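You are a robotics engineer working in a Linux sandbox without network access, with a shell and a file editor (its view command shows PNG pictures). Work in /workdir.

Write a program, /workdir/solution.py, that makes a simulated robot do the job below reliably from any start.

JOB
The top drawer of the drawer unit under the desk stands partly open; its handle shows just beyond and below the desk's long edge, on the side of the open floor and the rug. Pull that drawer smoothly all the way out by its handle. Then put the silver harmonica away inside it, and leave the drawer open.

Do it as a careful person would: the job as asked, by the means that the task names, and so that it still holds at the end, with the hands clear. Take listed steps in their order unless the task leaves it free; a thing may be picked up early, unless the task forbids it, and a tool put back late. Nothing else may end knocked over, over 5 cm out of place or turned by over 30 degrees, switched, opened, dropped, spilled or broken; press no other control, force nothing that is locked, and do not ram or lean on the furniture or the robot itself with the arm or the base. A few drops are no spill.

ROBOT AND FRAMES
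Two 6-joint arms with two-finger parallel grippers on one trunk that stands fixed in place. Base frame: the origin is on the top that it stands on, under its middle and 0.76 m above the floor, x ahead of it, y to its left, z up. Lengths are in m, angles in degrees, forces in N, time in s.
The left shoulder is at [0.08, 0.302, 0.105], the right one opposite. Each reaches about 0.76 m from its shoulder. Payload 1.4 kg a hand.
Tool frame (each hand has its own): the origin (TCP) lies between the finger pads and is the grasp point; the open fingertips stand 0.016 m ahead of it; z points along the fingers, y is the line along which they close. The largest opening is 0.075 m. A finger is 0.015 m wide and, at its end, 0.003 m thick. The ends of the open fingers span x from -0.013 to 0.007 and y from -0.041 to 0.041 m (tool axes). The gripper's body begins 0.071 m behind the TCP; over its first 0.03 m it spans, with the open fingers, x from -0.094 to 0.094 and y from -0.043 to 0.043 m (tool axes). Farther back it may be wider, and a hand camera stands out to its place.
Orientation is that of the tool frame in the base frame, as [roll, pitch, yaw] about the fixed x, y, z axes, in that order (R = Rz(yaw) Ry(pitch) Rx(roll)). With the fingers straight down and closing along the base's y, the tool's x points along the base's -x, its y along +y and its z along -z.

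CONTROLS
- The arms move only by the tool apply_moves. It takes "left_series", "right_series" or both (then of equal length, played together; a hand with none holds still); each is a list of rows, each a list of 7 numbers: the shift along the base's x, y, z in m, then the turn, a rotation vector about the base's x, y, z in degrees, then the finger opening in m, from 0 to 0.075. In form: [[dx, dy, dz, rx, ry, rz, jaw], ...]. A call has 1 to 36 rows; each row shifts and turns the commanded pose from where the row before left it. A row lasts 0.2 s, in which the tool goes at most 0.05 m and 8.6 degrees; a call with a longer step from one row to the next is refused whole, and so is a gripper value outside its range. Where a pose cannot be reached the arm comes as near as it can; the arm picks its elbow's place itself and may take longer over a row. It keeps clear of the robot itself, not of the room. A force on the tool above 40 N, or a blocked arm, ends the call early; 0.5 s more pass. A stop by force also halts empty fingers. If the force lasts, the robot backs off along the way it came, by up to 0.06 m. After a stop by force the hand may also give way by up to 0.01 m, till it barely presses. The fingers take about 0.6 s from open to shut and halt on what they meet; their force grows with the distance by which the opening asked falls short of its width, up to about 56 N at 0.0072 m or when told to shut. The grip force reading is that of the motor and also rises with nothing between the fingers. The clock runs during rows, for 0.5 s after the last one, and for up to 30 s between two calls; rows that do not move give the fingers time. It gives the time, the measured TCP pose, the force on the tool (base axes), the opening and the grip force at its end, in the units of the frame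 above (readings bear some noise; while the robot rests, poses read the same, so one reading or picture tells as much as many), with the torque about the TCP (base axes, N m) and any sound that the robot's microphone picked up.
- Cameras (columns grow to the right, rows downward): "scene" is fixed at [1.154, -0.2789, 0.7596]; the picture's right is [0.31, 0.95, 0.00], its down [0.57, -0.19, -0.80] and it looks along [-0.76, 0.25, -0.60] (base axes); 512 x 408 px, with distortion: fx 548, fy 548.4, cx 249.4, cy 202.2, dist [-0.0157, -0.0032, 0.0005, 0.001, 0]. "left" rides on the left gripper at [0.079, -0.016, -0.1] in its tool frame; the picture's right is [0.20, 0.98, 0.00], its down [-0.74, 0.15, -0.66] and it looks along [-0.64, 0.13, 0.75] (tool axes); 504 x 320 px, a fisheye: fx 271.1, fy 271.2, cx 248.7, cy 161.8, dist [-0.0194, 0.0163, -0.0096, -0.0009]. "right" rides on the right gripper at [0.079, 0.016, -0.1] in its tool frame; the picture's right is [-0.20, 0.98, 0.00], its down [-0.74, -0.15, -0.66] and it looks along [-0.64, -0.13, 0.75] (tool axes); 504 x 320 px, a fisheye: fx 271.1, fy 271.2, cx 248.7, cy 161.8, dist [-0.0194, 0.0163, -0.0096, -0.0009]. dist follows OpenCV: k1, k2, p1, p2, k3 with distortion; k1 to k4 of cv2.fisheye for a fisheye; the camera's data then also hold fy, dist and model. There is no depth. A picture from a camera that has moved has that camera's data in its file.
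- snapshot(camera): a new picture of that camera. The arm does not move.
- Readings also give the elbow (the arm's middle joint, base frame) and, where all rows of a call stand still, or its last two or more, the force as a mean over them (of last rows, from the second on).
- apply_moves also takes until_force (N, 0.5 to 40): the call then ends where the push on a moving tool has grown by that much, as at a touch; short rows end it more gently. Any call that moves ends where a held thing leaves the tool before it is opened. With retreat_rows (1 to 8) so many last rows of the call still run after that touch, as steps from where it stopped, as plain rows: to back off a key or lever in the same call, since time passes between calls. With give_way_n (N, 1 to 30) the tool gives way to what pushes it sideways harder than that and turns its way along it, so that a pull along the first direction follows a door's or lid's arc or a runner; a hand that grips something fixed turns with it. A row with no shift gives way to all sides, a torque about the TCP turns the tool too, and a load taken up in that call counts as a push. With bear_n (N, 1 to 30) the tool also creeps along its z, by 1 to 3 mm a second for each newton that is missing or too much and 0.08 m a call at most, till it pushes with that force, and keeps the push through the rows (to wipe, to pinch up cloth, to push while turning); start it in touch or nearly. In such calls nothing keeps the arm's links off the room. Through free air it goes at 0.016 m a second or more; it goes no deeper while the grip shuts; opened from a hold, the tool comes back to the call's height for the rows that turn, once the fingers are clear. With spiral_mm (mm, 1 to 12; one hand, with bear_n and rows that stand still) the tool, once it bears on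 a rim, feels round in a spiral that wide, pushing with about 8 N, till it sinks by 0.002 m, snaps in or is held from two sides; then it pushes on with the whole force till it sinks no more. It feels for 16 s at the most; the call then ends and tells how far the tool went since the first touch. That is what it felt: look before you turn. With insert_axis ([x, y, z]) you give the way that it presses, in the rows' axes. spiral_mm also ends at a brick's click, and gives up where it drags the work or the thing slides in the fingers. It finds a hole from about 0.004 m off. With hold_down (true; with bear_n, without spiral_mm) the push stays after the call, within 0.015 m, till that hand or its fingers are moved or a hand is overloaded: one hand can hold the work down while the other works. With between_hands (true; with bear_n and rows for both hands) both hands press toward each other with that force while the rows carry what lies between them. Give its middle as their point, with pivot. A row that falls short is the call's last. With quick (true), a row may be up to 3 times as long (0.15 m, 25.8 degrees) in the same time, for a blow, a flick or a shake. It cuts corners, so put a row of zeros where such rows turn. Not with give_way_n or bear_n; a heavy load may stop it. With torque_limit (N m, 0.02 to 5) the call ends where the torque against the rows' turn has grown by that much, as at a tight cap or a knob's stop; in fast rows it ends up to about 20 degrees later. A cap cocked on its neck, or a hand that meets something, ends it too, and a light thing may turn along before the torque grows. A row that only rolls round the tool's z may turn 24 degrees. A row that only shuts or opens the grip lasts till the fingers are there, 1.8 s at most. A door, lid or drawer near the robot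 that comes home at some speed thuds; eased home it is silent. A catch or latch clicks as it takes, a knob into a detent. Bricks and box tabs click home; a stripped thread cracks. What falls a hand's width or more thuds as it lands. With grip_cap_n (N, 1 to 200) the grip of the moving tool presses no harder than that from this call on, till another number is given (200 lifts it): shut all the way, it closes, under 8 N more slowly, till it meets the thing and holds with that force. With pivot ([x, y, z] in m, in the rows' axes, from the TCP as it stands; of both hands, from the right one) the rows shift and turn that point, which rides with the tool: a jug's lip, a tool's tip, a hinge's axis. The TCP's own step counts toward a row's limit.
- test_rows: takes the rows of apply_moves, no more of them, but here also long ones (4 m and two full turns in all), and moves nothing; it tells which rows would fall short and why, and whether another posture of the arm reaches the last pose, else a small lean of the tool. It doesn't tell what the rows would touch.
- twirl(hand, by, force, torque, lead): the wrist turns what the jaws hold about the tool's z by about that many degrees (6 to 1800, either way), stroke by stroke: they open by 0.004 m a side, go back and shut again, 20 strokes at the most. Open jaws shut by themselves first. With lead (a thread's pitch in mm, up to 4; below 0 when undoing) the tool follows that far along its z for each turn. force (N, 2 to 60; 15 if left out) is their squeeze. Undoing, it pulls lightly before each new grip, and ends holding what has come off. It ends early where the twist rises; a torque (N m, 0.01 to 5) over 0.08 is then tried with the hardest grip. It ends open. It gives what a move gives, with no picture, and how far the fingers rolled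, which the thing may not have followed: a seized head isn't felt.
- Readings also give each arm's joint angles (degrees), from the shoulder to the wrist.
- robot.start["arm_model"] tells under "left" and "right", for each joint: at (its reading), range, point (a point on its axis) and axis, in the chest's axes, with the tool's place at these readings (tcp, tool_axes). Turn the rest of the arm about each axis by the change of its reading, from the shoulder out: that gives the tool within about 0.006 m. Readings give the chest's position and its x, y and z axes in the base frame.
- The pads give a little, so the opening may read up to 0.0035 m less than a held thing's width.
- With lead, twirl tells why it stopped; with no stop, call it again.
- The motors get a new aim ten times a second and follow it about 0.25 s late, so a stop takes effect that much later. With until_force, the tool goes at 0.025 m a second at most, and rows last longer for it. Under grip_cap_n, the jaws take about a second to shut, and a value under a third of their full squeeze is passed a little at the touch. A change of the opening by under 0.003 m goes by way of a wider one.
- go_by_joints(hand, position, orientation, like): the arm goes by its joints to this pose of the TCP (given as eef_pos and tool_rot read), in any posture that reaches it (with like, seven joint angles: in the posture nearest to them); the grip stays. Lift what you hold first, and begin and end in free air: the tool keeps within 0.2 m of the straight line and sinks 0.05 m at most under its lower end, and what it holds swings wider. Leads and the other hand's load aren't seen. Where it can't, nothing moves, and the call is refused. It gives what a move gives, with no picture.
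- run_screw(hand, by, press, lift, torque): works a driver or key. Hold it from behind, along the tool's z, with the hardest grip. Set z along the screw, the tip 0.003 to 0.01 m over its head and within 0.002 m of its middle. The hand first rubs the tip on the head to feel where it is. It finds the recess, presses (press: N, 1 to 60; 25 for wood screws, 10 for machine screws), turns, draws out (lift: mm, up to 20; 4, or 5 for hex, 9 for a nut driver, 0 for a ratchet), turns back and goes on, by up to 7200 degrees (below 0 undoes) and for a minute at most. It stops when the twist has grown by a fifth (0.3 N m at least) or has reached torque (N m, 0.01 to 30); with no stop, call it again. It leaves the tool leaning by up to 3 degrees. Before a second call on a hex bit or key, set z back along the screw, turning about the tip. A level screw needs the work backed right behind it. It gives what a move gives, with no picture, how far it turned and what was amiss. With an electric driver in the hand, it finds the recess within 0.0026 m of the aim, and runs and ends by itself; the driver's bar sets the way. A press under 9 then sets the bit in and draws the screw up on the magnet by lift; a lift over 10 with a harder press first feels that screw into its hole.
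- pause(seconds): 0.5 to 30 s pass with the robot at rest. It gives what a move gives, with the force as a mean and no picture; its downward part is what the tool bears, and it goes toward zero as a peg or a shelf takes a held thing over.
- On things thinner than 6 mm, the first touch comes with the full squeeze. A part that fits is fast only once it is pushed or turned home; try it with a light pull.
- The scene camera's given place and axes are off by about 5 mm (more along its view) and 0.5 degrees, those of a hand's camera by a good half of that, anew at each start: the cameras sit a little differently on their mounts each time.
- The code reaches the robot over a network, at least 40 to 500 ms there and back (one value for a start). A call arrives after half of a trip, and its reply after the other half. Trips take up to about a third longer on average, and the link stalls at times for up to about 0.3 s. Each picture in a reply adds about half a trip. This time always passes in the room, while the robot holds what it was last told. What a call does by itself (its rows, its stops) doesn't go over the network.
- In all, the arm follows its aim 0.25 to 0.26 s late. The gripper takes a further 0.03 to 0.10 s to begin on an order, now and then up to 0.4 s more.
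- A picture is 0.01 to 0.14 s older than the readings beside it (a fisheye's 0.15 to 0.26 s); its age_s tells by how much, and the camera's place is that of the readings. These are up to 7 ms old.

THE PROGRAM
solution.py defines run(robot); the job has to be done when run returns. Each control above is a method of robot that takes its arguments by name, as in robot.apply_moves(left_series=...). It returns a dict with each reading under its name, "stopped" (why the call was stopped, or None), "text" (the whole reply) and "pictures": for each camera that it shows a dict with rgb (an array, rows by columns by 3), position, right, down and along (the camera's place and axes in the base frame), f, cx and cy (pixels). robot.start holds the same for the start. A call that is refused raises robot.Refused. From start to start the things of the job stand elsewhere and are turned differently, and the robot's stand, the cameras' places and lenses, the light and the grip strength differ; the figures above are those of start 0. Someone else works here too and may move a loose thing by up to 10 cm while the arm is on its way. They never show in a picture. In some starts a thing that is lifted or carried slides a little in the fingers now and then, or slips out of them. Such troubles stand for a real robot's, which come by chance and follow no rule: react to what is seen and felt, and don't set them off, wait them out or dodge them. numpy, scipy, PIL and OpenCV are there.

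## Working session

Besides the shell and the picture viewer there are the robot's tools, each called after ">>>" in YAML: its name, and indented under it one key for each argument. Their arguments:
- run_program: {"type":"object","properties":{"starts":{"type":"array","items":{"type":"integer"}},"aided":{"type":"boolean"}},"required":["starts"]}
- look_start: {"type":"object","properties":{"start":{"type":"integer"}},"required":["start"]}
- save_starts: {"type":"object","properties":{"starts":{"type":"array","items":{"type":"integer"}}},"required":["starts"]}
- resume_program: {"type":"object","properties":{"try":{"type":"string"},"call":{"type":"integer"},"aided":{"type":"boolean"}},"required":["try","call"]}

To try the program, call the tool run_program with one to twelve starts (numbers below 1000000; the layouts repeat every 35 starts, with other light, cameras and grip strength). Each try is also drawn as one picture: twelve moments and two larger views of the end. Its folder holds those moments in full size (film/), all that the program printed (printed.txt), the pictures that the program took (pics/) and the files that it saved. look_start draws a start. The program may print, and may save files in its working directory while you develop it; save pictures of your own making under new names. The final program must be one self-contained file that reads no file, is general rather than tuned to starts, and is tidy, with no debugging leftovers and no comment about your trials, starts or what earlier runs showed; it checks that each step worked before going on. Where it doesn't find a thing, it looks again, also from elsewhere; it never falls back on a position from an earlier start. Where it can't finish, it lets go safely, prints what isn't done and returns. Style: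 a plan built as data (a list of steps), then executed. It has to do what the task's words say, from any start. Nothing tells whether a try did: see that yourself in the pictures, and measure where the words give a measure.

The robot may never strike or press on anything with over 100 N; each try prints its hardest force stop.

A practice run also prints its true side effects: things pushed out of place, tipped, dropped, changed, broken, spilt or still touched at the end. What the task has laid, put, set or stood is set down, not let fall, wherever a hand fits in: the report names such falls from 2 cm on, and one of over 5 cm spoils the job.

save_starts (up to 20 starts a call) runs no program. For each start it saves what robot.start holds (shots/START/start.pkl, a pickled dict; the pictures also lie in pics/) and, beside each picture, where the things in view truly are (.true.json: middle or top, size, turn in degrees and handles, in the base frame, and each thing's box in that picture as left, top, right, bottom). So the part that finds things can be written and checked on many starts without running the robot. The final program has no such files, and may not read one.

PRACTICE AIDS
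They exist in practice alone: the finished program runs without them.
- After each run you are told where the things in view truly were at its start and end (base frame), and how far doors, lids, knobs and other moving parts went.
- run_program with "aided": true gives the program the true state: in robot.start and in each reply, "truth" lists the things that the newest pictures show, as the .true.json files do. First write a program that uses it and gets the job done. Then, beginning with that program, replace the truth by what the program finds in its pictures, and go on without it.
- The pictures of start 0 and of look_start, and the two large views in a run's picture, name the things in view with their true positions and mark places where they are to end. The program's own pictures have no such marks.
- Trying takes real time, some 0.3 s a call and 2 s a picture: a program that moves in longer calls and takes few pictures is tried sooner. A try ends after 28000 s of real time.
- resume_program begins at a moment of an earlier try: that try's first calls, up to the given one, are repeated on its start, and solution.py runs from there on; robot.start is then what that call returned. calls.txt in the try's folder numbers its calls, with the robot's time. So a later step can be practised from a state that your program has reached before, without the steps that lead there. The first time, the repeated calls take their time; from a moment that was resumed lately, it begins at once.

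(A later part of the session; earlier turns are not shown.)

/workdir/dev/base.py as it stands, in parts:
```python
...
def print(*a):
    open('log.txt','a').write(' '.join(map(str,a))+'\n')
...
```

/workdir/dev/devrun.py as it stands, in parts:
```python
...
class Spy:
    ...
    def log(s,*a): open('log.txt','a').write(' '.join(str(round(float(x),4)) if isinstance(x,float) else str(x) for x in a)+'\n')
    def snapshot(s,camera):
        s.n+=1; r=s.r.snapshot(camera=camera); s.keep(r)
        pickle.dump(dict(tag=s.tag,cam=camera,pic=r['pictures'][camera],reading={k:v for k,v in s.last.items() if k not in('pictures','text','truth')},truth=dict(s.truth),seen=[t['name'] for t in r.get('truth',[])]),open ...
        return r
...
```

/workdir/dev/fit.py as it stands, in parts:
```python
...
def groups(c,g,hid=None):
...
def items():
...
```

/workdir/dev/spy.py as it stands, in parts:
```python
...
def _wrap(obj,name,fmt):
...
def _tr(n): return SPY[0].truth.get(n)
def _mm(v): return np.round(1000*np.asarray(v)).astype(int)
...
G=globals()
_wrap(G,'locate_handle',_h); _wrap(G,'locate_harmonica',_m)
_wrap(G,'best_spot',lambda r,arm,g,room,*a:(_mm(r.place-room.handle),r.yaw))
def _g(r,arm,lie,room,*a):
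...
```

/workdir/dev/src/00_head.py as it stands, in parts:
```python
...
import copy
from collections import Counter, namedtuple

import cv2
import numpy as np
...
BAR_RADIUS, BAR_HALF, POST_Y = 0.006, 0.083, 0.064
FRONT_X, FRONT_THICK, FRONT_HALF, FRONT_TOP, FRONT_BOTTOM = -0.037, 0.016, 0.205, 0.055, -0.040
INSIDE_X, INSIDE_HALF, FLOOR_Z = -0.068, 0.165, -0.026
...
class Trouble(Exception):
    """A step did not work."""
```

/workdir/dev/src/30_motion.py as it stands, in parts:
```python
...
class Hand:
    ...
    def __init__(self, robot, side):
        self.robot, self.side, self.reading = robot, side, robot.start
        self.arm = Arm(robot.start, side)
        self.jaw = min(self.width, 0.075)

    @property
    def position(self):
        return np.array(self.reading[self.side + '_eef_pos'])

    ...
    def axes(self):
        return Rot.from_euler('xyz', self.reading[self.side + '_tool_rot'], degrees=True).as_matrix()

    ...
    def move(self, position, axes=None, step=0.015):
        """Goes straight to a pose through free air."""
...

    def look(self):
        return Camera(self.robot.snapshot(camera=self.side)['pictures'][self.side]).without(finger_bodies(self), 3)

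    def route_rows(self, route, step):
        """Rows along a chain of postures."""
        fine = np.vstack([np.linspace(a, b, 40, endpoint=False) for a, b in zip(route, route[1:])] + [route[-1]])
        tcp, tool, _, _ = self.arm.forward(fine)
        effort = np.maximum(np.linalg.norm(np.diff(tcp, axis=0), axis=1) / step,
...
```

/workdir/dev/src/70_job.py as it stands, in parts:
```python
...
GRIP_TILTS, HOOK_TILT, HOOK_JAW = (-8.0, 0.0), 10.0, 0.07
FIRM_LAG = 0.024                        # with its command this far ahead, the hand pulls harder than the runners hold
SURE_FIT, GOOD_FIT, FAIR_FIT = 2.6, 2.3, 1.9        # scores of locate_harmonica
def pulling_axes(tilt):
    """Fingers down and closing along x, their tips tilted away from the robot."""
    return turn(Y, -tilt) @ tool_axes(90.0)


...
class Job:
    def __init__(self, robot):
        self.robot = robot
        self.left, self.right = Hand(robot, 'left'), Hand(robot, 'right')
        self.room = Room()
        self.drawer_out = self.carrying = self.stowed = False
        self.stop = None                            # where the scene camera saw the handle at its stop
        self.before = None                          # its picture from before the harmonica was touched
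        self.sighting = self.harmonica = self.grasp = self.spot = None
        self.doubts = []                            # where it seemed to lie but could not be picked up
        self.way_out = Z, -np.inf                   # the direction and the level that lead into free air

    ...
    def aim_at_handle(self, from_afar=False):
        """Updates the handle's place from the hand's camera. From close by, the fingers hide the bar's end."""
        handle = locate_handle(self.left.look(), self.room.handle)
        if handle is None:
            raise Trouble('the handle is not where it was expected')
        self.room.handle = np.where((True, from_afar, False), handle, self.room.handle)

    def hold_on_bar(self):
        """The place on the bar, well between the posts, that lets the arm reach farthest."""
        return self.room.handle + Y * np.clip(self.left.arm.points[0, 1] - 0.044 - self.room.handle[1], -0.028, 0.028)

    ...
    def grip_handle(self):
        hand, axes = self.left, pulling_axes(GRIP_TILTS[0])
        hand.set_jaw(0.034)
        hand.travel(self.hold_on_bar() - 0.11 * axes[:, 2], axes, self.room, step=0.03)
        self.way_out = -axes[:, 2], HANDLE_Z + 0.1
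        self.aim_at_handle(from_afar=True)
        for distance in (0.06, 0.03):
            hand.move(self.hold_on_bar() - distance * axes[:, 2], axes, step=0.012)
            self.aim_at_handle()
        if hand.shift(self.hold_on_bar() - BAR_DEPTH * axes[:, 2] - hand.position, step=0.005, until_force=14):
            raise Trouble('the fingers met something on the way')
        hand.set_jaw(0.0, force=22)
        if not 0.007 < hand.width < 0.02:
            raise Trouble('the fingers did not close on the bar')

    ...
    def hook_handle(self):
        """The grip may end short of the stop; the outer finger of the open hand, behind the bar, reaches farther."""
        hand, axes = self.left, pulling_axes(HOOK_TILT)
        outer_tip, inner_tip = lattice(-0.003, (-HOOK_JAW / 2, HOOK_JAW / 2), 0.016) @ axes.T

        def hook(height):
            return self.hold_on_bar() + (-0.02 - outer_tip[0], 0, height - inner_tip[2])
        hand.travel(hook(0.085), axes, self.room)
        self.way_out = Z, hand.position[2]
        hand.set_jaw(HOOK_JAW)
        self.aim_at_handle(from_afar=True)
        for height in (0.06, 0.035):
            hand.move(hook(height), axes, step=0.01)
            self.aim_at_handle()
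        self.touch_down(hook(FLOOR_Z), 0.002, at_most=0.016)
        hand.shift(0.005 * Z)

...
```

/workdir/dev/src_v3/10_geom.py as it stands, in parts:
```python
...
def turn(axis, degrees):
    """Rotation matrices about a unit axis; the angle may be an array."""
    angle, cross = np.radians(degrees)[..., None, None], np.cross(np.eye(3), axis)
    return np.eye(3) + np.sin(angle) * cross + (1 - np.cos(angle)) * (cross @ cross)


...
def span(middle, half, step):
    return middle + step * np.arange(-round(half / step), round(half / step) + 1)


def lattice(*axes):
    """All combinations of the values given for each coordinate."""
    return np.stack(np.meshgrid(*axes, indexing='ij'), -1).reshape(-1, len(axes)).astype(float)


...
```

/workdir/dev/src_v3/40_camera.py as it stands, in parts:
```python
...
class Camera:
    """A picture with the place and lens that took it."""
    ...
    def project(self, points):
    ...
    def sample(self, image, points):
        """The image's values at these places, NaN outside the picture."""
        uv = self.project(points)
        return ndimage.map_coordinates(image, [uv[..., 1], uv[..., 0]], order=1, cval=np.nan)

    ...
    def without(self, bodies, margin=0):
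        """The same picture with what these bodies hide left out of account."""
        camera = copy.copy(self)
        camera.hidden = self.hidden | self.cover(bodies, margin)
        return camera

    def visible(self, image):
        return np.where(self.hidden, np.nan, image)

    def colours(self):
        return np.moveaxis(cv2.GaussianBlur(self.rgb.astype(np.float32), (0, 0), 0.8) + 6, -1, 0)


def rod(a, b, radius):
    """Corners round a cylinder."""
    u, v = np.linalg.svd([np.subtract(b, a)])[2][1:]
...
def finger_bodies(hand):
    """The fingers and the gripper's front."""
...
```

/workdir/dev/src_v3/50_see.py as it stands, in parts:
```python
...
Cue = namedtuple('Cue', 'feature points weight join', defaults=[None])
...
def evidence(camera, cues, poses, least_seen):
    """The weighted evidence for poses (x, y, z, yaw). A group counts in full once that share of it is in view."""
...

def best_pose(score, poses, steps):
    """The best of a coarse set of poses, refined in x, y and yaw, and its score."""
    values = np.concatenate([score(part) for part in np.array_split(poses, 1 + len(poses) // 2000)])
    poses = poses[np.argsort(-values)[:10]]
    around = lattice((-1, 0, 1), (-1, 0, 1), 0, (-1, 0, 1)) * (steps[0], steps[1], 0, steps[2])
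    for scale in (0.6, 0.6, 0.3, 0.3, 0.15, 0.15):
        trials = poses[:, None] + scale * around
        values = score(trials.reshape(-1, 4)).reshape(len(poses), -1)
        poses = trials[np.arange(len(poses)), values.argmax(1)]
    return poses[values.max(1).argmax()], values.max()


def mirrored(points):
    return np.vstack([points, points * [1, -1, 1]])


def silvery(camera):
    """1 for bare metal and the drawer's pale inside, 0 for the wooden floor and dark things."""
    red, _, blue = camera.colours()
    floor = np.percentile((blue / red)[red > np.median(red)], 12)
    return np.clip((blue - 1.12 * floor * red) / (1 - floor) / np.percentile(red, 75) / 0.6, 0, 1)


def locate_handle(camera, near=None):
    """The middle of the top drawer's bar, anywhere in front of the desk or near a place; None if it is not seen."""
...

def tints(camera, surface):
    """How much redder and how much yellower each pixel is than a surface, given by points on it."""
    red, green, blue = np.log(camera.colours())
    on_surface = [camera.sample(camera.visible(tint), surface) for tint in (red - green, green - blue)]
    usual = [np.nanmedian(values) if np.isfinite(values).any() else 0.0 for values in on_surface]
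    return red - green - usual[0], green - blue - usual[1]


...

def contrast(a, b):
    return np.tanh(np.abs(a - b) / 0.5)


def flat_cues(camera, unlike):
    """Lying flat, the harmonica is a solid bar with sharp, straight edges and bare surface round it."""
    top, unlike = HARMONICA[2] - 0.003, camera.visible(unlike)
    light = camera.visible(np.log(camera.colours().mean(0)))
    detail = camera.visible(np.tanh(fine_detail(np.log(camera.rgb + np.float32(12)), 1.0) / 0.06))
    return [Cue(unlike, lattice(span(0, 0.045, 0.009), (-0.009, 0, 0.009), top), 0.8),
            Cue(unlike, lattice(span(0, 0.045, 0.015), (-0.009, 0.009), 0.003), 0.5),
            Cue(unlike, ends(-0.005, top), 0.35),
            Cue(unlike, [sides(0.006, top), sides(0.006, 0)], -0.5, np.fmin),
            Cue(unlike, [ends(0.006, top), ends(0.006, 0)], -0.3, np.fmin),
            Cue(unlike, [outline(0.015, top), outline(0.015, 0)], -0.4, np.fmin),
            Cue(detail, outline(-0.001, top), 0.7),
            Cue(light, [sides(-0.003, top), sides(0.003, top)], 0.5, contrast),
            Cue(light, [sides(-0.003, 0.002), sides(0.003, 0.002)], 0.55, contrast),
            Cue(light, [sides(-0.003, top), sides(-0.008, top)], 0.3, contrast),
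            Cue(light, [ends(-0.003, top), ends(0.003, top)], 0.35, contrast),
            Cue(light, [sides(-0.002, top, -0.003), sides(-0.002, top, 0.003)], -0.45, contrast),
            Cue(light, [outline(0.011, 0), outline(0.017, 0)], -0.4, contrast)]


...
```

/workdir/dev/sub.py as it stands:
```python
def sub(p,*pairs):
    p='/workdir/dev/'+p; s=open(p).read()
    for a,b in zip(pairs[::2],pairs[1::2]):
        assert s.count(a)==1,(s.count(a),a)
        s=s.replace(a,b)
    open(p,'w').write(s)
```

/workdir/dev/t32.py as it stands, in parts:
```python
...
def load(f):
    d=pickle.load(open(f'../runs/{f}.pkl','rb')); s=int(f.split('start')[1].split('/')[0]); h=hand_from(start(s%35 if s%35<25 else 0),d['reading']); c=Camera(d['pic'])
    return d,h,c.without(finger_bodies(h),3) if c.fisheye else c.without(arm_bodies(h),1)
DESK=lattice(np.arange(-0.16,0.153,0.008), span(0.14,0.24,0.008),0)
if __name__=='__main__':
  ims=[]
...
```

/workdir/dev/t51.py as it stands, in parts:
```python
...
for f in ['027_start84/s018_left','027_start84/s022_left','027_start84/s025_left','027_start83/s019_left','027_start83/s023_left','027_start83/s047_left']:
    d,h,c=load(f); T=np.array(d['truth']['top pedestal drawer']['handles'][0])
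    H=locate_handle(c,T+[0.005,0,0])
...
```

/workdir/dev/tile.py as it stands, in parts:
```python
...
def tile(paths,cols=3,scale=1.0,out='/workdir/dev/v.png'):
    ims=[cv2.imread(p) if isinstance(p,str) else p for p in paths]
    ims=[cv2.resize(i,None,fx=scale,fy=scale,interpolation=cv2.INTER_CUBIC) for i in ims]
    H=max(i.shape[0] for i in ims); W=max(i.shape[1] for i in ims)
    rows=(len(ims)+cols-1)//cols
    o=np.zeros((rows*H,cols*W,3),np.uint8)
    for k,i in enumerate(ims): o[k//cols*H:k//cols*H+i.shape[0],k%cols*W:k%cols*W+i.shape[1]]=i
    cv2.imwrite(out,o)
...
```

View /workdir/dev/v.png

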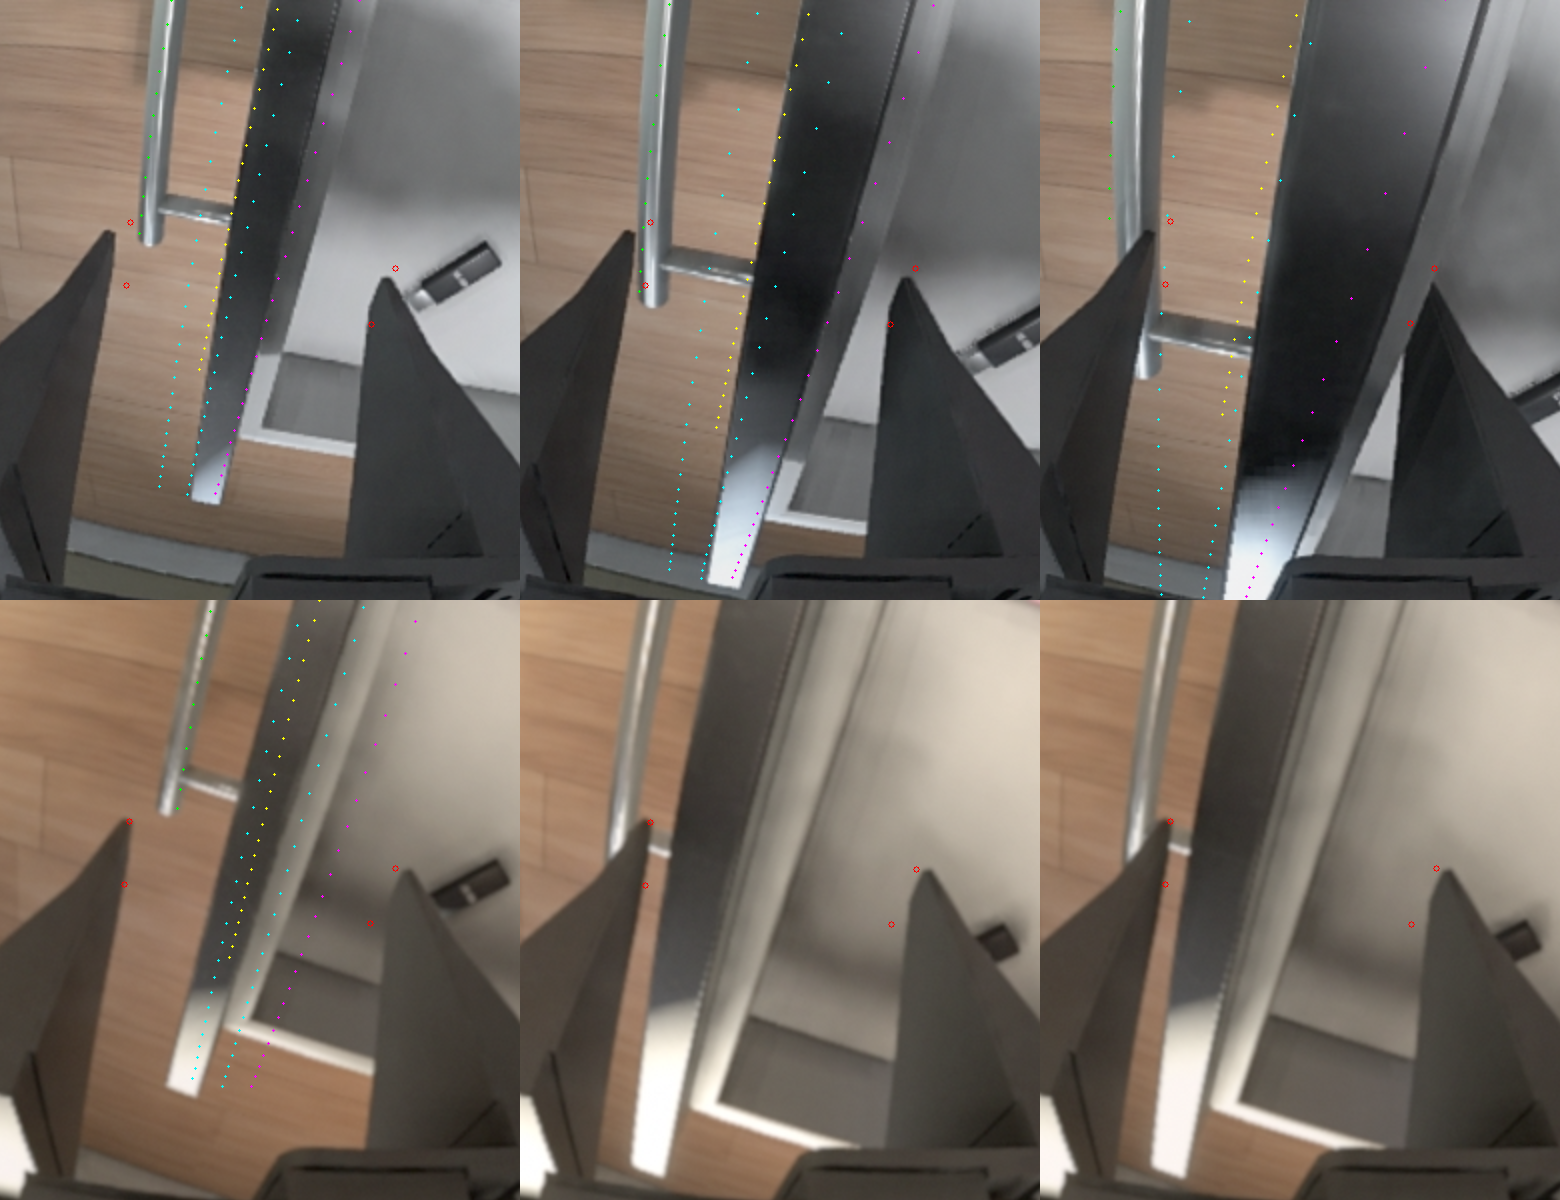

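```bash
cd /workdir/dev
cat > t52.py <<'E'
from t32 import *
ims=[]
for f in ['027_start84/s018_left','027_start83/s019_left','027_start79/s005_left','026_start92/s044_left']:
    d,h,c=load(f)
    im=cv2.resize(gam(c.rgb,0.5),None,fx=3,fy=3,interpolation=cv2.INTER_CUBIC)
    for b in finger_bodies(h)[1:]:
        cv2.polylines(im,[cv2.convexHull(np.rint(3*c.project(b)+1).astype(np.int32))],True,(0,0,255),1)
    ims.append(im[300:720,380:1120])
tile(ims,2,1.0)
E
python3 t52.py
```

```text
(no output)
```

View /workdir/dev/v.png

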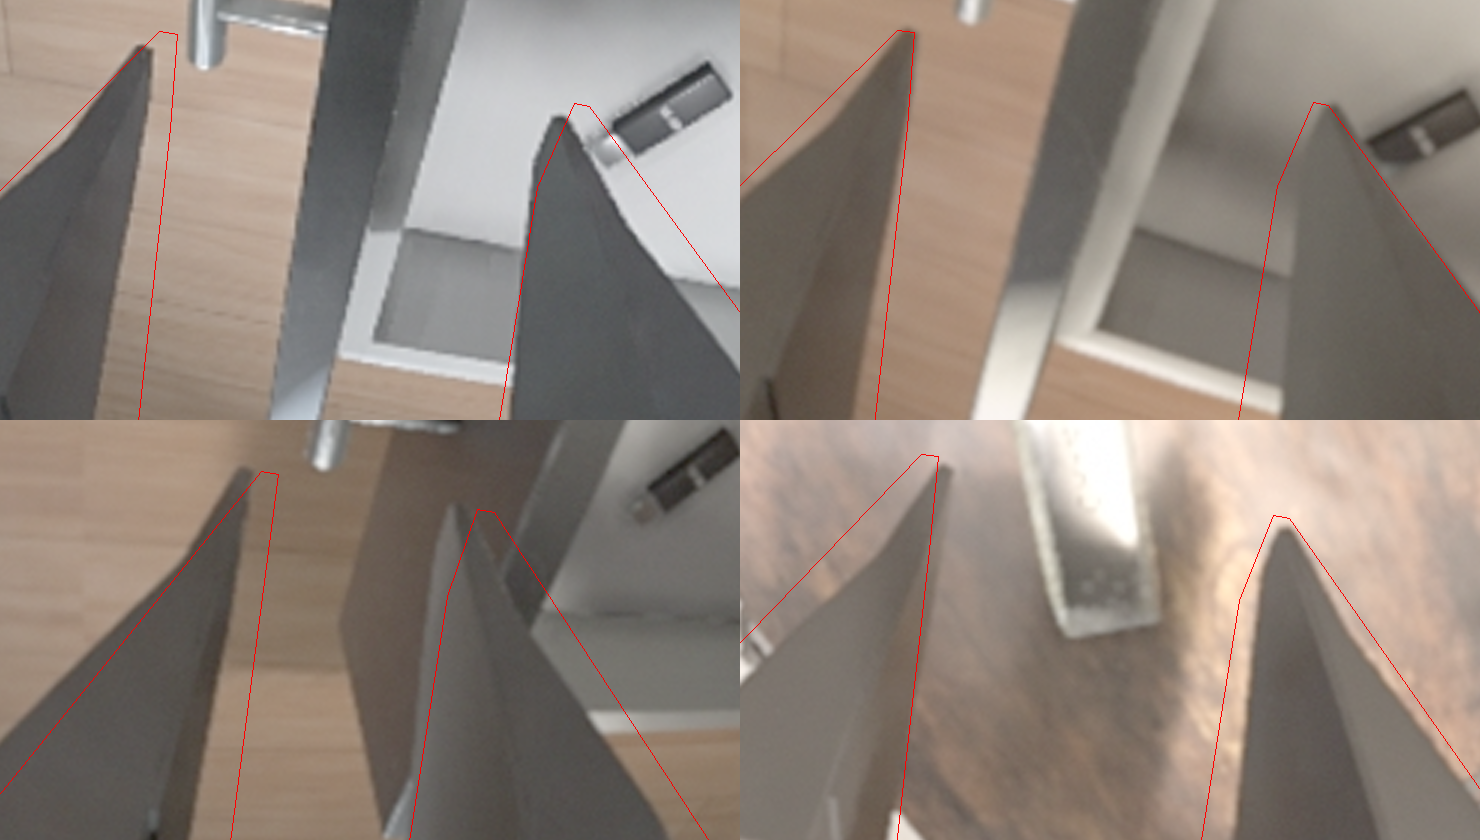

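```bash
cd /workdir/dev; cat > t53.py <<'E'
from t32 import *
from scipy.optimize import minimize
files=[f[8:-4] for f in sorted(glob.glob('../runs/02[1-7]*/s*_left.pkl'))]
D={}
for f in files:
    d,h,c=load(f)
    if h.width>0.03: D.setdefault(f.split('/')[0],[]).append((h,c,np.log(c.colours().mean(0)),f))
SH=lattice(span(0,0.009,0.0005),span(0,0.009,0.0005),0)
def pts(p,h,off):
    inner=np.vstack([np.linspace((0.006,p[0],0.016),(-0.008,p[1],0.016),4),np.linspace((-0.012,p[2],0.01),(-0.035,p[3],-0.02),6)])-off*Y
    outer=np.linspace((0.007,p[4],0.014),(0.009,p[5],-0.015),10)+off*Y
    return h.position+mirrored(np.vstack([inner,outer])+h.width/2*Y)@h.axes.T
def ev(p,h,c,l,sh,signed=True,k=0.3):
    s=(sh@c.axes.T)[:,None]; a=c.sample(l,pts(p,h,0.001)+s)-c.sample(l,pts(p,h,-0.001)+s)
    return np.nanmean(np.tanh((a if signed else np.abs(a))/k),1)
if __name__=='__main__':
  p=np.array([0.001,0.002,0.002,0.004,0.003,0.009])
  keys=list(D)[::3]
  for it in range(3):
    S={k:SH[sum(ev(p,h,c,l,SH) for h,c,l,f in D[k][:8]).argmax()] for k in keys}
    r=minimize(lambda v:-np.mean([ev(v/1000,h,c,l,S[k][None])[0] for k in keys for h,c,l,f in D[k][:8:2]]),p*1000,method='Powell',options=dict(xtol=0.05,ftol=1e-3,maxfev=200)); p=r.x/1000; print(r.x.round(2),r.fun,flush=True)
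  pickle.dump(p,open('fp.pk','wb'))
E
time python3 t53.py
```

```text
[0.91 1.09 0.86 1.89 3.56 8.67] -0.67371905
[0.58 0.7  0.78 1.48 3.67 8.59] -0.6970433
[0.45 0.61 0.7  1.48 3.81 8.6 ] -0.69848263
real	0m13.896s
user	0m11.391s
sys	0m2.355s
```

```bash
cd /workdir/dev; cat > t54.py <<'E'
from t53 import *
def pts2(h,off):
    inner=np.vstack([np.linspace((0.006,0.0005,0.016),(-0.008,0.0005,0.016),4),np.linspace((-0.012,0.0007,0.01),(-0.035,0.0015,-0.02),6)])-off*Y
    outer=np.linspace((0.007,0.0038,0.014),(0.009,0.0086,-0.015),10)+off*Y
    return h.position+mirrored(np.vstack([inner,outer])+h.width/2*Y)@h.axes.T
for mode in ('signed','abs','mix'):
  E1=[];EC=[];ALL=[]
  for k,L in D.items():
    es=[]
    for h,c,l,f in L[:10]:
        s=(SH@c.axes.T)[:,None]; a=c.sample(l,pts2(h,0.001)+s)-c.sample(l,pts2(h,-0.001)+s)
        t=np.tanh(a/0.3); es.append(np.nanmean(t if mode=='signed' else np.abs(t) if mode=='abs' else np.maximum(t,-0.3*t),1))
    es=np.array(es); ref=SH[es.sum(0).argmax()]; ALL.append(ref[:2])
    E1+=[np.abs(SH[e.argmax()]-ref)[:2] for e in es]; EC+=[np.abs(SH[e.argmax()]-ref)[:2] for e in np.cumsum(es,0)[:3]]
  print(mode,'single',1000*np.percentile(E1,[50,90,99,100],axis=0).T,'cum',1000*np.percentile(EC,[50,90,99,100],axis=0).T)
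  print(1000*np.mean(ALL,0),1000*np.std(ALL,0),1000*np.abs(ALL).max(0))
E
python3 t54.py
```

```text
signed single [[0.5 1.5 2.  8. ]
 [0.5 2.  4.5 6. ]] cum [[0.5 1.5 2.  2. ]
 [0.5 3.  4.  4. ]]
[-0.5676  2.8108] [1.9178 1.9114] [5.  6.5]
abs single [[0.5 1.  2.  4.5]
 [0.5 1.5 2.7 4.5]] cum [[0.5 0.5 1.5 1.5]
 [0.5 1.5 1.5 1.5]]
[-0.4189  2.4054] [1.9814 2.0363] [5.  6.5]
mix single [[0.5 1.  2.  4.5]
 [0.5 1.5 4.5 7.5]] cum [[0.  0.5 1.  1. ]
 [0.5 1.  1.5 2. ]]
[-0.4595  2.527 ] [1.9603 1.9998] [5.  6.5]
```

```bash
cd /workdir/dev; grep -n "FRONT_THICK\|FRONT_BOTTOM" src/*.py | cut -c1-80; python3 - <<'E'
from sub import sub
sub('src/30_motion.py','''    def look(self):
        return Camera(self.robot.snapshot(camera=self.side)['pictures'][self.side]).without(finger_bodies(self), 3)
''','''    def look(self):
        """A picture from the hand's camera, with the error of its mount taken out at the fingertips."""
        camera = Camera(self.robot.snapshot(camera=self.side)['pictures'][self.side])
        self.mount_fit += fingertip_fit(camera, self)
        camera.position += camera.axes @ MOUNT_ERRORS[self.mount_fit.argmax()]
        return camera.without(finger_bodies(self), 3)
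''','''        self.jaw = min(self.width, 0.075)
''','''        self.jaw = min(self.width, 0.075)
        self.mount_fit = np.zeros(len(MOUNT_ERRORS))
''')
sub('src/50_see.py','''def silvery(camera):''','''def contrast(a, b):
    return np.tanh(np.abs(a - b) / 0.5)


MOUNT_ERRORS = lattice(span(0, 0.009, 0.0005), span(0, 0.009, 0.0005), 0)       # in the axes of a hand's camera


def fingertip_fit(camera, hand):
    """How well the outlines of the fingertips match the picture, for each of the MOUNT_ERRORS."""
    def rim(beyond):
        pad = np.array([(0.004, 0.0005, 0.015), (-0.01, 0.0005, 0.015), (-0.037, 0.0015, -0.021)]) - beyond * Y
        back = np.array([(0.005, 0.0038, 0.012), (0.007, 0.0086, -0.017)]) + beyond * Y
        points = np.vstack([np.linspace(*pad[:2], 4), np.linspace(*pad[1:], 6), np.linspace(*back, 10)])
        return hand.position + mirrored(points + hand.width / 2 * Y) @ hand.axes.T
    cue = Cue(camera.light(), [rim(-0.001), rim(0.001)], 1.0, contrast)
    return evidence(camera, [cue], np.c_[-MOUNT_ERRORS @ camera.axes.T, np.zeros(len(MOUNT_ERRORS))], 1)


def silvery(camera):''','''def contrast(a, b):
    return np.tanh(np.abs(a - b) / 0.5)


def flat_cues''','''def flat_cues''',
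'''    light = camera.visible(np.log(camera.colours().mean(0)))
''','''    light = camera.visible(camera.light())
''',
'''def tints(camera, surface):''','''def locate_front(camera, near):
    """The bar's x beside a place on it, from the dark top of the drawer's front; None if that is not seen.

    The hand's camera sees that top from nearly straight above, so errors of its height and tilt hardly count."""
    def darker(inside, outside):
        return np.tanh((outside - inside) / 0.3)
    red, along = camera.visible(np.log(camera.colours()[0])), span(0, 0.06, 0.005)
    cues = [Cue(red, [lattice(edge - side * width, along, FRONT_TOP), lattice(edge + side * width, along, FRONT_TOP)], 0.25, darker)
            for edge, side in ((FRONT_X, 1), (FRONT_X - FRONT_THICK, -1)) for width in (0.001, 0.003)]
    poses = lattice(span(near[0], 0.024, 0.001), near[1], near[2], span(0, 8, 2))
    pose, score = best_pose(lambda trials: evidence(camera, cues, trials, 0.5), poses, (0.001, 0, 1))
    return pose[0] if score > 0.35 else None


def tints(camera, surface):''')
sub('src/40_camera.py','''np.float32), (0, 0), 0.8) + 6, -1, 0)
''','''np.float32), (0, 0), 0.8) + 6, -1, 0)

    def light(self):
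        return np.log(self.colours().mean(0))
''')
E
cat > t55.py <<'E'
from t32 import *
bp=best_pose; G=locate_front.__globals__; LAST=[None]
def _b(*a):
    r=bp(*a); LAST[0]=r; return r
G['best_pose']=_b
ims=[];ALL=[]
for run in sorted(glob.glob('../runs/02[2-7]*')):
    fs=[f[8:-4] for f in sorted(glob.glob(run+'/s*_left.pkl'))][:6]
    fit=0; out=[]
    for i,f in enumerate(fs):
        d,h,_=load(f); c=Camera(d['pic']); fit=fit+fingertip_fit(c,h); e=MOUNT_ERRORS[fit.argmax()]
        if i<3: continue
        T=np.array(d['truth']['top pedestal drawer']['handles'][0])
        H0=locate_handle(c.without(finger_bodies(h),3),T)
        c.position=c.position+c.axes@e; c=c.without(finger_bodies(h),3)
        H=locate_handle(c,T); x=locate_front(c,np.array([T[0],h.position[1],T[2]])); pose,sc=LAST[0]
        out.append('%s %s %3d(%.2f %2d)'%tuple(['  -' if v is None else '%3d'%round(1000*(v[0]-T[0])) for v in (H0,H)]+[round(1000*(pose[0]-T[0])),sc,round(pose[3])]))
        if i==4:
            im=gam(c.rgb,0.7)
            for xx in (-0.037,-0.053):
                for u in c.project(pose[:3]+lattice(xx,span(0,0.06,0.01),0.055)@turn(Z,pose[3]).T): cv2.circle(im,tuple(int(x) for x in u+0.5),1,(0,255,255),-1)
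            ims.append(im[:260,160:340])
    ALL.append(e); print(run[8:],(1000*e[:2]).round(1).tolist(),' | '.join(out))
print(1000*np.mean(ALL,0))
tile(ims,8,1.0)
E
python3 t55.py
```

```text
src/00_head.py:22:FRONT_X, FRONT_THICK, FRONT_HALF, FRONT_TOP, FRONT_BOTTOM = -0
022_start1 [1.0, -3.0]   7   8   2(0.91  1) |   5   4   0(0.95  1) |   6   5  -1(0.93  1)
022_start18 [1.0, 1.0]   1  -1  -2(0.88  0) |   0  -1  -2(0.88  0) |  -2  -3  -3(0.76  1)
022_start19 [-2.5, 2.0]   2   4   1(0.92  4) |   2   4   1(0.83  5) |   2   5   3(0.65  2)
022_start21 [-0.5, 2.0]  -4  -3  -4(0.83  0) |  -4  -4  -3(0.81  0) |  -4  -4  -1(0.73  1)
022_start22 [-5.0, 0.0]  -5   1  -1(0.87  2) |  -5  -1  -1(0.83  4) |  -5   0  -1(0.61  4)
022_start24 [1.0, 1.5]  -8 -10  -5(0.94  0) |  -8  -9  -5(0.86  0) |  -2  -3  -3(0.66  3)
023_start1 [0.5, -3.0]   7   7   2(0.90  0) |   4   4   0(0.95  1) |   2   5  -1(0.93  1)
023_start10 [1.0, -1.0]  -1  -3  -4(0.89  0) |  -5  -5  -4(0.79  0) |  -5  -6  -4(0.63  2)
023_start18 [1.0, 1.0]   0  -1  -3(0.89  0) |   1  -1  -2(0.87  0) |  -2  -3  -3(0.75  1)
023_start2 [-0.5, 1.0]   7   7   1(0.95 -2) |   7   8   1(0.97 -2) |   3   4  -2(0.96 -2)
023_start3 [1.5, 1.5]   2   2   0(0.94  4) |   3   2   0(0.91  4) |   5   3   2(0.75  3)
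023_start4 [-1.5, 2.5]  13  14   3(0.92  1) |  11  13   2(0.92  1) |  10  13   0(0.87  1)
024_start44 [-2.5, 2.5]   5   7   0(0.83  0) |   4   4  -1(0.82  0) |   3   5  -2(0.76  0)
024_start46 [5.0, -0.5]  13   5   0(0.86 -1) |   8   5  -1(0.69 -2) |  10   5  -4(0.61  2)
024_start47 [1.0, -1.0]  13  12   5(0.85  4) |  13  11   4(0.83  4) |  14  13   3(0.75  5)
024_start48 [0.0, 1.0]  -8  -8  -5(0.85 -1) |  -7 -10  -6(0.87 -3) | -11 -11  -4(0.84 -3)
024_start49 [1.0, -2.5]  15  14   5(0.91  2) |  13  12   3(0.90  2) |  13  11   2(0.84  3)
024_start51 [1.0, -1.0]   6   5   0(0.87  1) |   7   6   0(0.89  2) |   7   6   0(0.78  2)
025_start35 [1.5, 1.5]   1  -1  -2(0.91  1) |   0  -1  -2(0.88  1) |  -1  -2   0(0.66 -1)
025_start40 [-1.0, 1.0]   5   8   1(0.86  1) |   6   7   0(0.80  2) |   6   7  -2(0.57  4)
025_start41 [-2.5, -0.5]  -8  -6  -4(0.96 -6) | -11  -4  -5(0.95 -6) | -12  -4  -6(0.92 -6)
025_start44 [-2.5, 2.5]   5   8   1(0.79  0) |   5   7  -1(0.82  0) |   3   5  -2(0.77  0)
025_start55 [-1.5, -1.0]  -4  -2  -3(0.92  0) |  -7  -3  -3(0.91  0) |  -8  -6  -2(0.89  0)
025_start58 [-1.5, -2.0]   1   2   0(0.90 -1) |   0  -1  -1(0.92 -1) |  -4  -2  -2(0.91 -1)
026_start72 [-1.0, 3.0]   4   4   1(0.98 -2) |   1   1   0(0.98 -2) |  -2  -2  -1(0.79 -1)
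026_start81 [-2.0, 0.5]   3   5   0(0.94 -1) |   2   4  -1(0.91 -1) |   1   2  -2(0.65  0)
026_start86 [-2.0, -1.0]   3   4   0(0.90  2) |   2   2  -1(0.90  2) |  -1   1   0(0.82  2)
026_start92 [-1.5, -3.0]  -2   0  -1(0.89  2) |  -3  -2  -1(0.91  2) |  -3  -2  -2(0.86  2)
027_start79 [4.0, 1.5]   9   5   0(0.91 -1) |   8   4  -1(0.93 -1) |   5   1  -3(0.70  0)
027_start83 [-1.5, 2.5] -12 -11  -6(0.95 -2) | -14 -13  -6(0.93 -3) |   -   -  -5(0.78 -2)
027_start84 [3.5, -1.5]  19  16   5(0.88  2) |  18  15   3(0.86  2) |  16  13   0(0.83  3)
[-0.1774  0.2419  0.    ]
```

View /workdir/dev/v.png

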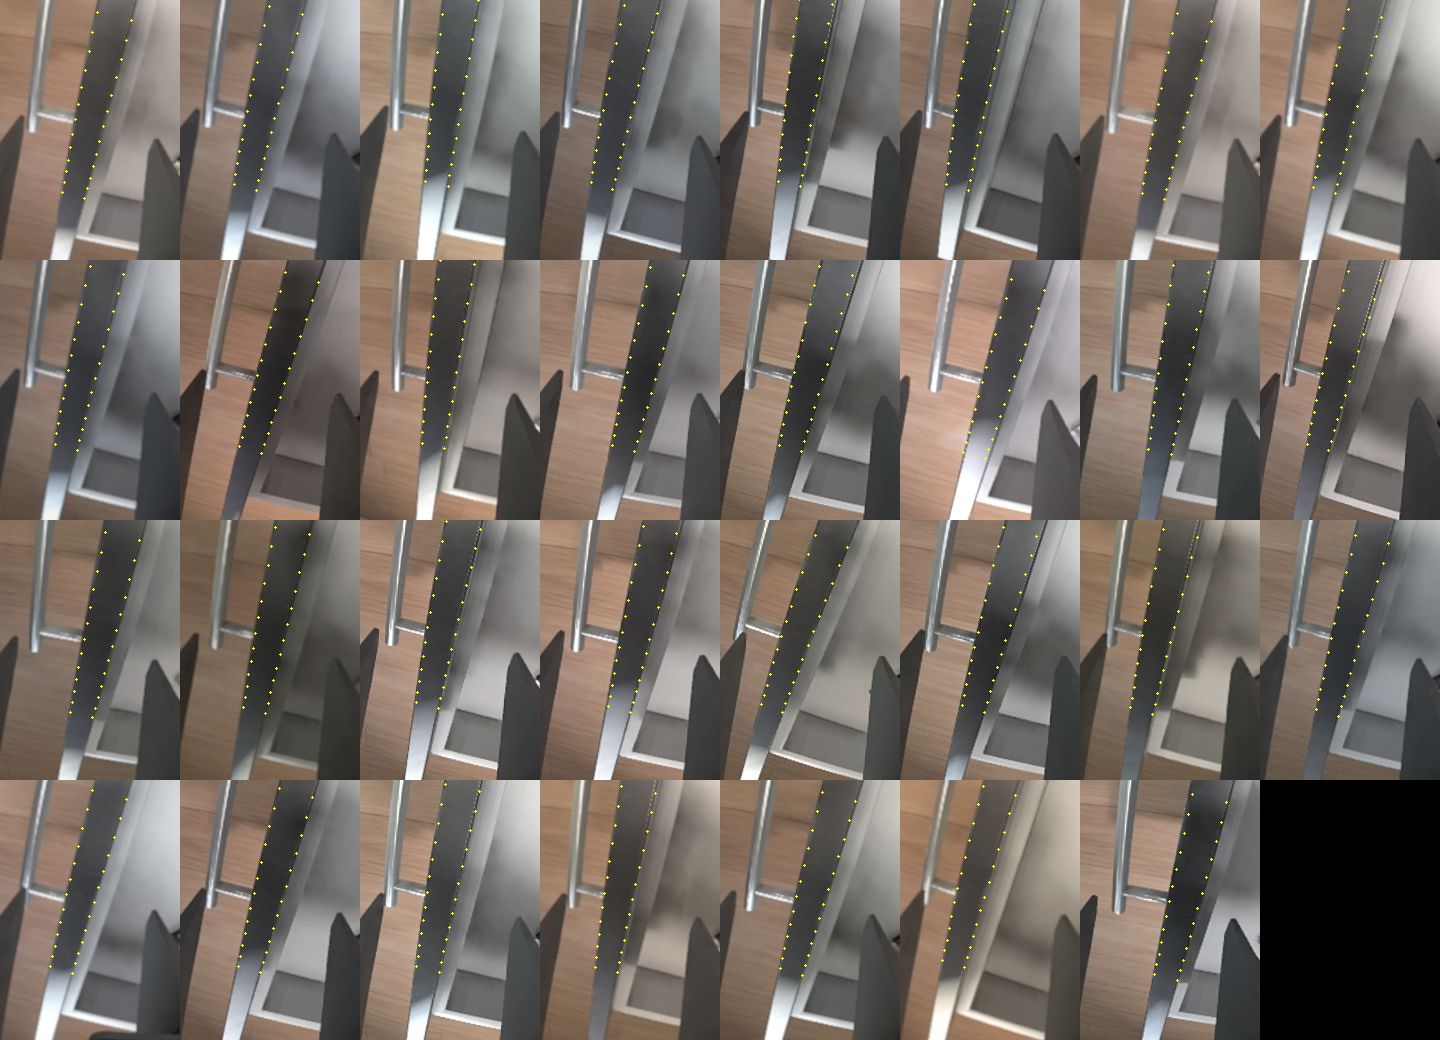

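```bash
cd /workdir; cat > dev/t56.py <<'E'
import glob,re,numpy as np
R=[]
for d in sorted(glob.glob('runs/02[1-7]_*/')):
    L=[l for l in open(d+'log.txt') if 'locate_handle' in l][:5]
    v=[[int(x) for x in re.search(r'\[\s*(-?\d+)\s+(-?\d+)\]',l).groups()] for l in L if '[' in l]
    M=[m for m in open(d+'moves.txt') if 'grip_handle' in m and ' g=1' in m or 'grip_handle' in m and ' g=2' in m]
    T=float(L[0].split()[-1]); p=eval(re.search(r'p=(\[.*?\])',M[0]).group(1))
    i=open(d+'moves.txt').read().split('\n'); k=[n for n,m in enumerate(i) if m==M[0].rstrip('\n')][0]; p0=eval(re.search(r'p=(\[.*?\])',i[k-1]).group(1))
    if len(v)==5: R.append(np.r_[np.ravel(v),round(1000*(p0[0]-T)),round(1000*(p[0]-T))])
R=np.array(R); np.set_printoptions(precision=1,suppress=True,linewidth=150)
print('scene xy, g1 xy, g2, g3, hook1, before close, after');print(R.mean(0));print(R.std(0));print(R.min(0));print(R.max(0))
E
python3 dev/t56.py; cd dev; cat > t57.py <<'E'
from t32 import *
bp=best_pose; G=locate_front.__globals__; LAST=[None]
def _b(score,poses,steps):
    r=bp(score,poses,steps); far=poses[np.abs(poses[:,0]-r[0][0])>0.008]; LAST[0]=(r[1],score(far).max()); return r
G['best_pose']=_b; O=[]
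for run in sorted(glob.glob('../runs/02[2-7]*')):
    fs=[f[8:-4] for f in sorted(glob.glob(run+'/s*_left.pkl'))]
    for f in fs[3:5]+fs[6:7]:
        d,h,c=load(f); T=np.array(d['truth']['top pedestal drawer']['handles'][0])
        if d['tag'] not in('hook_handle','ease_to_stop'): continue
        locate_front(c,np.array([T[0],h.position[1],T[2]])); O.append(LAST[0])
print(np.percentile(O,[0,5,50,95,100],axis=0))
E
python3 t57.py
```

```text
scene xy, g1 xy, g2, g3, hook1, before close, after
[-2.5  1.1 -0.3  0.3 -0.2  0.9 -0.5  1.   2.7  1.2  0.6 -0.9]
[8.1 5.4 5.8 4.5 4.6 4.7 3.9 4.6 7.3 5.5 3.5 2.3]
[-20 -11 -11  -8 -11  -9 -11 -12 -12  -9  -6  -8]
[10 15 14  9  9  9  7  9 19 14  8  4]
[[0.6966 0.1403]
 [0.8153 0.1791]
 [0.897  0.2817]
 [0.9692 0.3993]
 [0.9829 0.4609]]
```

```bash
cd /workdir/dev; python3 - <<'E'
from sub import sub
sub('src/50_see.py','return pose[0] if score > 0.35 else None','return pose[0] if score > 0.55 else None','span(near[0], 0.024, 0.001)','span(near[0], 0.036, 0.001)')
sub('src/00_head.py','FRONT_X, FRONT_THICK, FRONT_HALF, FRONT_TOP, FRONT_BOTTOM = -0.037, 0.016, 0.205, 0.055, -0.040','FRONT_X, FRONT_THICK, FRONT_HALF, FRONT_TOP = -0.037, 0.016, 0.205, 0.055',
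'from collections import Counter, namedtuple\n','from collections import Counter, namedtuple\nfrom itertools import cycle\n')
sub('src/70_job.py','''    def hold_on_bar(self):''','''    def aim_at_front(self):
        """Updates the handle's x from the drawer's front, with the hand right over that."""
        x = locate_front(self.left.look(), self.hold_on_bar())
        if x is None:
            raise Trouble("the drawer's front is not where it was expected")
        self.room.handle[0] = x

    def hold_on_bar(self):''',
'''        hand, axes = self.left, pulling_axes(HOOK_TILT)
        outer_tip''','''        hand, axes, gap = self.left, pulling_axes(HOOK_TILT), next(self.hook_gaps)
        outer_tip''',
'(-0.02 - outer_tip[0], 0,','(-gap - outer_tip[0], 0,',
'''        self.aim_at_handle(from_afar=True)
        for height in (0.06, 0.035):
            hand.move(hook(height), axes, step=0.01)
            self.aim_at_handle()
        self.touch_down''','''        for height in (0.06, 0.035):
            self.aim_at_front()
            hand.move(hook(height), axes, step=0.01)
        self.touch_down''',
'''        self.aim_at_handle(from_afar=True)
        self.drawer_out = True''','''        self.aim_at_front()
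        self.drawer_out = True''',
'''        self.stop = None    ''','''        self.hook_gaps = cycle(HOOK_GAPS)
        self.stop = None    ''',
'''FIRM_LAG = ''','''HOOK_GAPS = (0.02, 0.025, 0.016)        # from the bar's middle to the hooking fingertip, try by try
FIRM_LAG = ''')
sub('devrun.py',"_wrap(G,'best_spot'","_wrap(G,'locate_front',lambda r,c,n:(SPY[0].n,r and _mm(r-_tr('top pedestal drawer')['handles'][0][0]),round(float(LAST[0]),2)))\n_wrap(G,'best_spot'")
E
cd ..; python3 dev/brief.py 027_start79 027_start83 | sed 's/stopped in row [0-9]* (left hand): the held thing left the tool[^;]*;[^;]*/LEFT TOOL/g'
```

```text
027_start79 : draw 172 True; draw 77 True; draw -1 True; <find_harmonica 35>; scene 38 err [-3 -4] 2 sc 2.56 @[0.11, 0.131] 122.0; <hover 38>; G [180 0 11 0 0 5.5 0.015] gap [39]; fish 43 err [-11 -19] -3 sc 2.8; G [180 0 11 0 0 5.5 0.015] gap [36]; fish 47 err [-12 -15] 0 sc 2.94; <pick 48>; fish 50 err [-10 -17] -1 sc 2.92; td [-1 1 -1]; w 0.0275; <find_harmonica 63>; scene 66 err [-2 -5] 4 sc 2.34 @[0.054, 0.123] 104.0; scene 66 err [-2 -5] 3 sc 2.36; scene 66 z -0.27 err [494 -13] -14 sc 1.21; <hover 66>; G [180 8 -33 7 0 3.5 0.015] gap [22]; fish 71 err [-12 -35] 0 sc 2.86; G [180 8 -33 0 0.02 3.5 0.015] gap [20]; fish 75 err [-10 -41] 0 sc 2.87; <pick 76>; fish 78 err [-7 -41] 3 sc 2.84; td [1 -1 11]; w 0.0277; <carry 83>; best_spot [-240 75 -26] 225.0; STOP 85 LEFT TOOL
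   TROUBLE the left arm was stopped (LEFT TOOL; <find_harmonica 88>; scene 91 err [0 -4] 4 sc 2.47 @[0.117, 0.124] 142.0; scene 91 err [0 -4] 4 sc 2.47; scene 91 z -0.27 err [431 -14] -52 sc 1.21; <hover 91>; G [180 0 0 0 0 0 0.015] gap [44]; fish 96 err [-6 -17] -1 sc 2.83; G [180 0 0 0 0 0 0.015] gap [43]; fish 100 err [-8 -19] 0 sc 2.89; <pick 101>; fish 103 err [-9 -19] 0 sc 3.01; td [-1 0 2]; w 0.0276; <carry 108>; best_spot [-255 75 -26] 165.0; w 0.0276; <set_down 111>; td [1 0 -3]; w 0.0275; <check 114>; scene 117 z -0.27 err [9 -7] 2 sc 2.9 @[0.372, 0.198, -0.259] 165.0; END 222.9
027_start83 : draw 221 False; locate_handle fish 23 None 0.88 0.548
   TROUBLE the handle is not where it was expected; locate_handle fish 35 None 0.89 0.548
   TROUBLE the handle is not where it was expected; draw 41 True; draw 9 True; draw 1 True; <find_harmonica 63>; scene 66 err [6 1] -3 sc 2.37 @[0.114, 0.165] 26.0; <hover 66>; G [0 0 11 0 0.01 5.5 0.015] gap [23]; fish 71 err [-3 17] -2 sc 2.7 @[0.075, 0.127] 27.0; G [0 -8 -11 7 -0.02 -5.5 0.015] gap [20]; fish 76 err [22 17] -3 sc 3.04; G [0 -8 -11 7 -0.02 -5.5 0.015] gap [18]; fish 80 err [20 18] -2 sc 3.22; <pick 81>; fish 83 err [19 18] -2 sc 3.3; td [0 -1 0]; w 0.0273; <find_harmonica 96>; scene 99 err [8 -3] 1 sc 2.57 @[0.029, 0.098] -96.0; scene 99 err [8 -3] 1 sc 2.57; scene 99 z -0.27 err [279 -10] 34 sc 1.17; <hover 99>; G [180 24 -33 0 0.01 3.5 0.015] gap [19]; fish 104 err [28 8] -4 sc 2.5; G [180 -16 -22 -14 -0.01 9 0.015] gap [21]; fish 109 err [26 32] -2 sc 2.44; G [180 -24 -22 -14 -0.01 9 0.015] gap [17]; fish 114 err [26 33] -2 sc 2.5; <pick 115>; fish 117 err [22 12] -3 sc 2.42; td [1 -1 2]; w 0.0269; <carry 122>; best_spot [-180 15 -26] 120.0; w 0.0272; <set_down 126>; td [11 -9 3]; w 0.0273; <check 129>; scene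 132 z -0.27 err [-11 -1] 1 sc 2.88 @[0.398, 0.115, -0.259] -59.0; END 226.9Traceback (most recent call last):
  File "<stdin>", line 32, in <module>
  File "/workdir/dev/sub.py", line 4, in sub
    assert s.count(a)==1,(s.count(a),a)
           ^^^^^^^^^^^^^
AssertionError: (0, "_wrap(G,'best_spot'")
```

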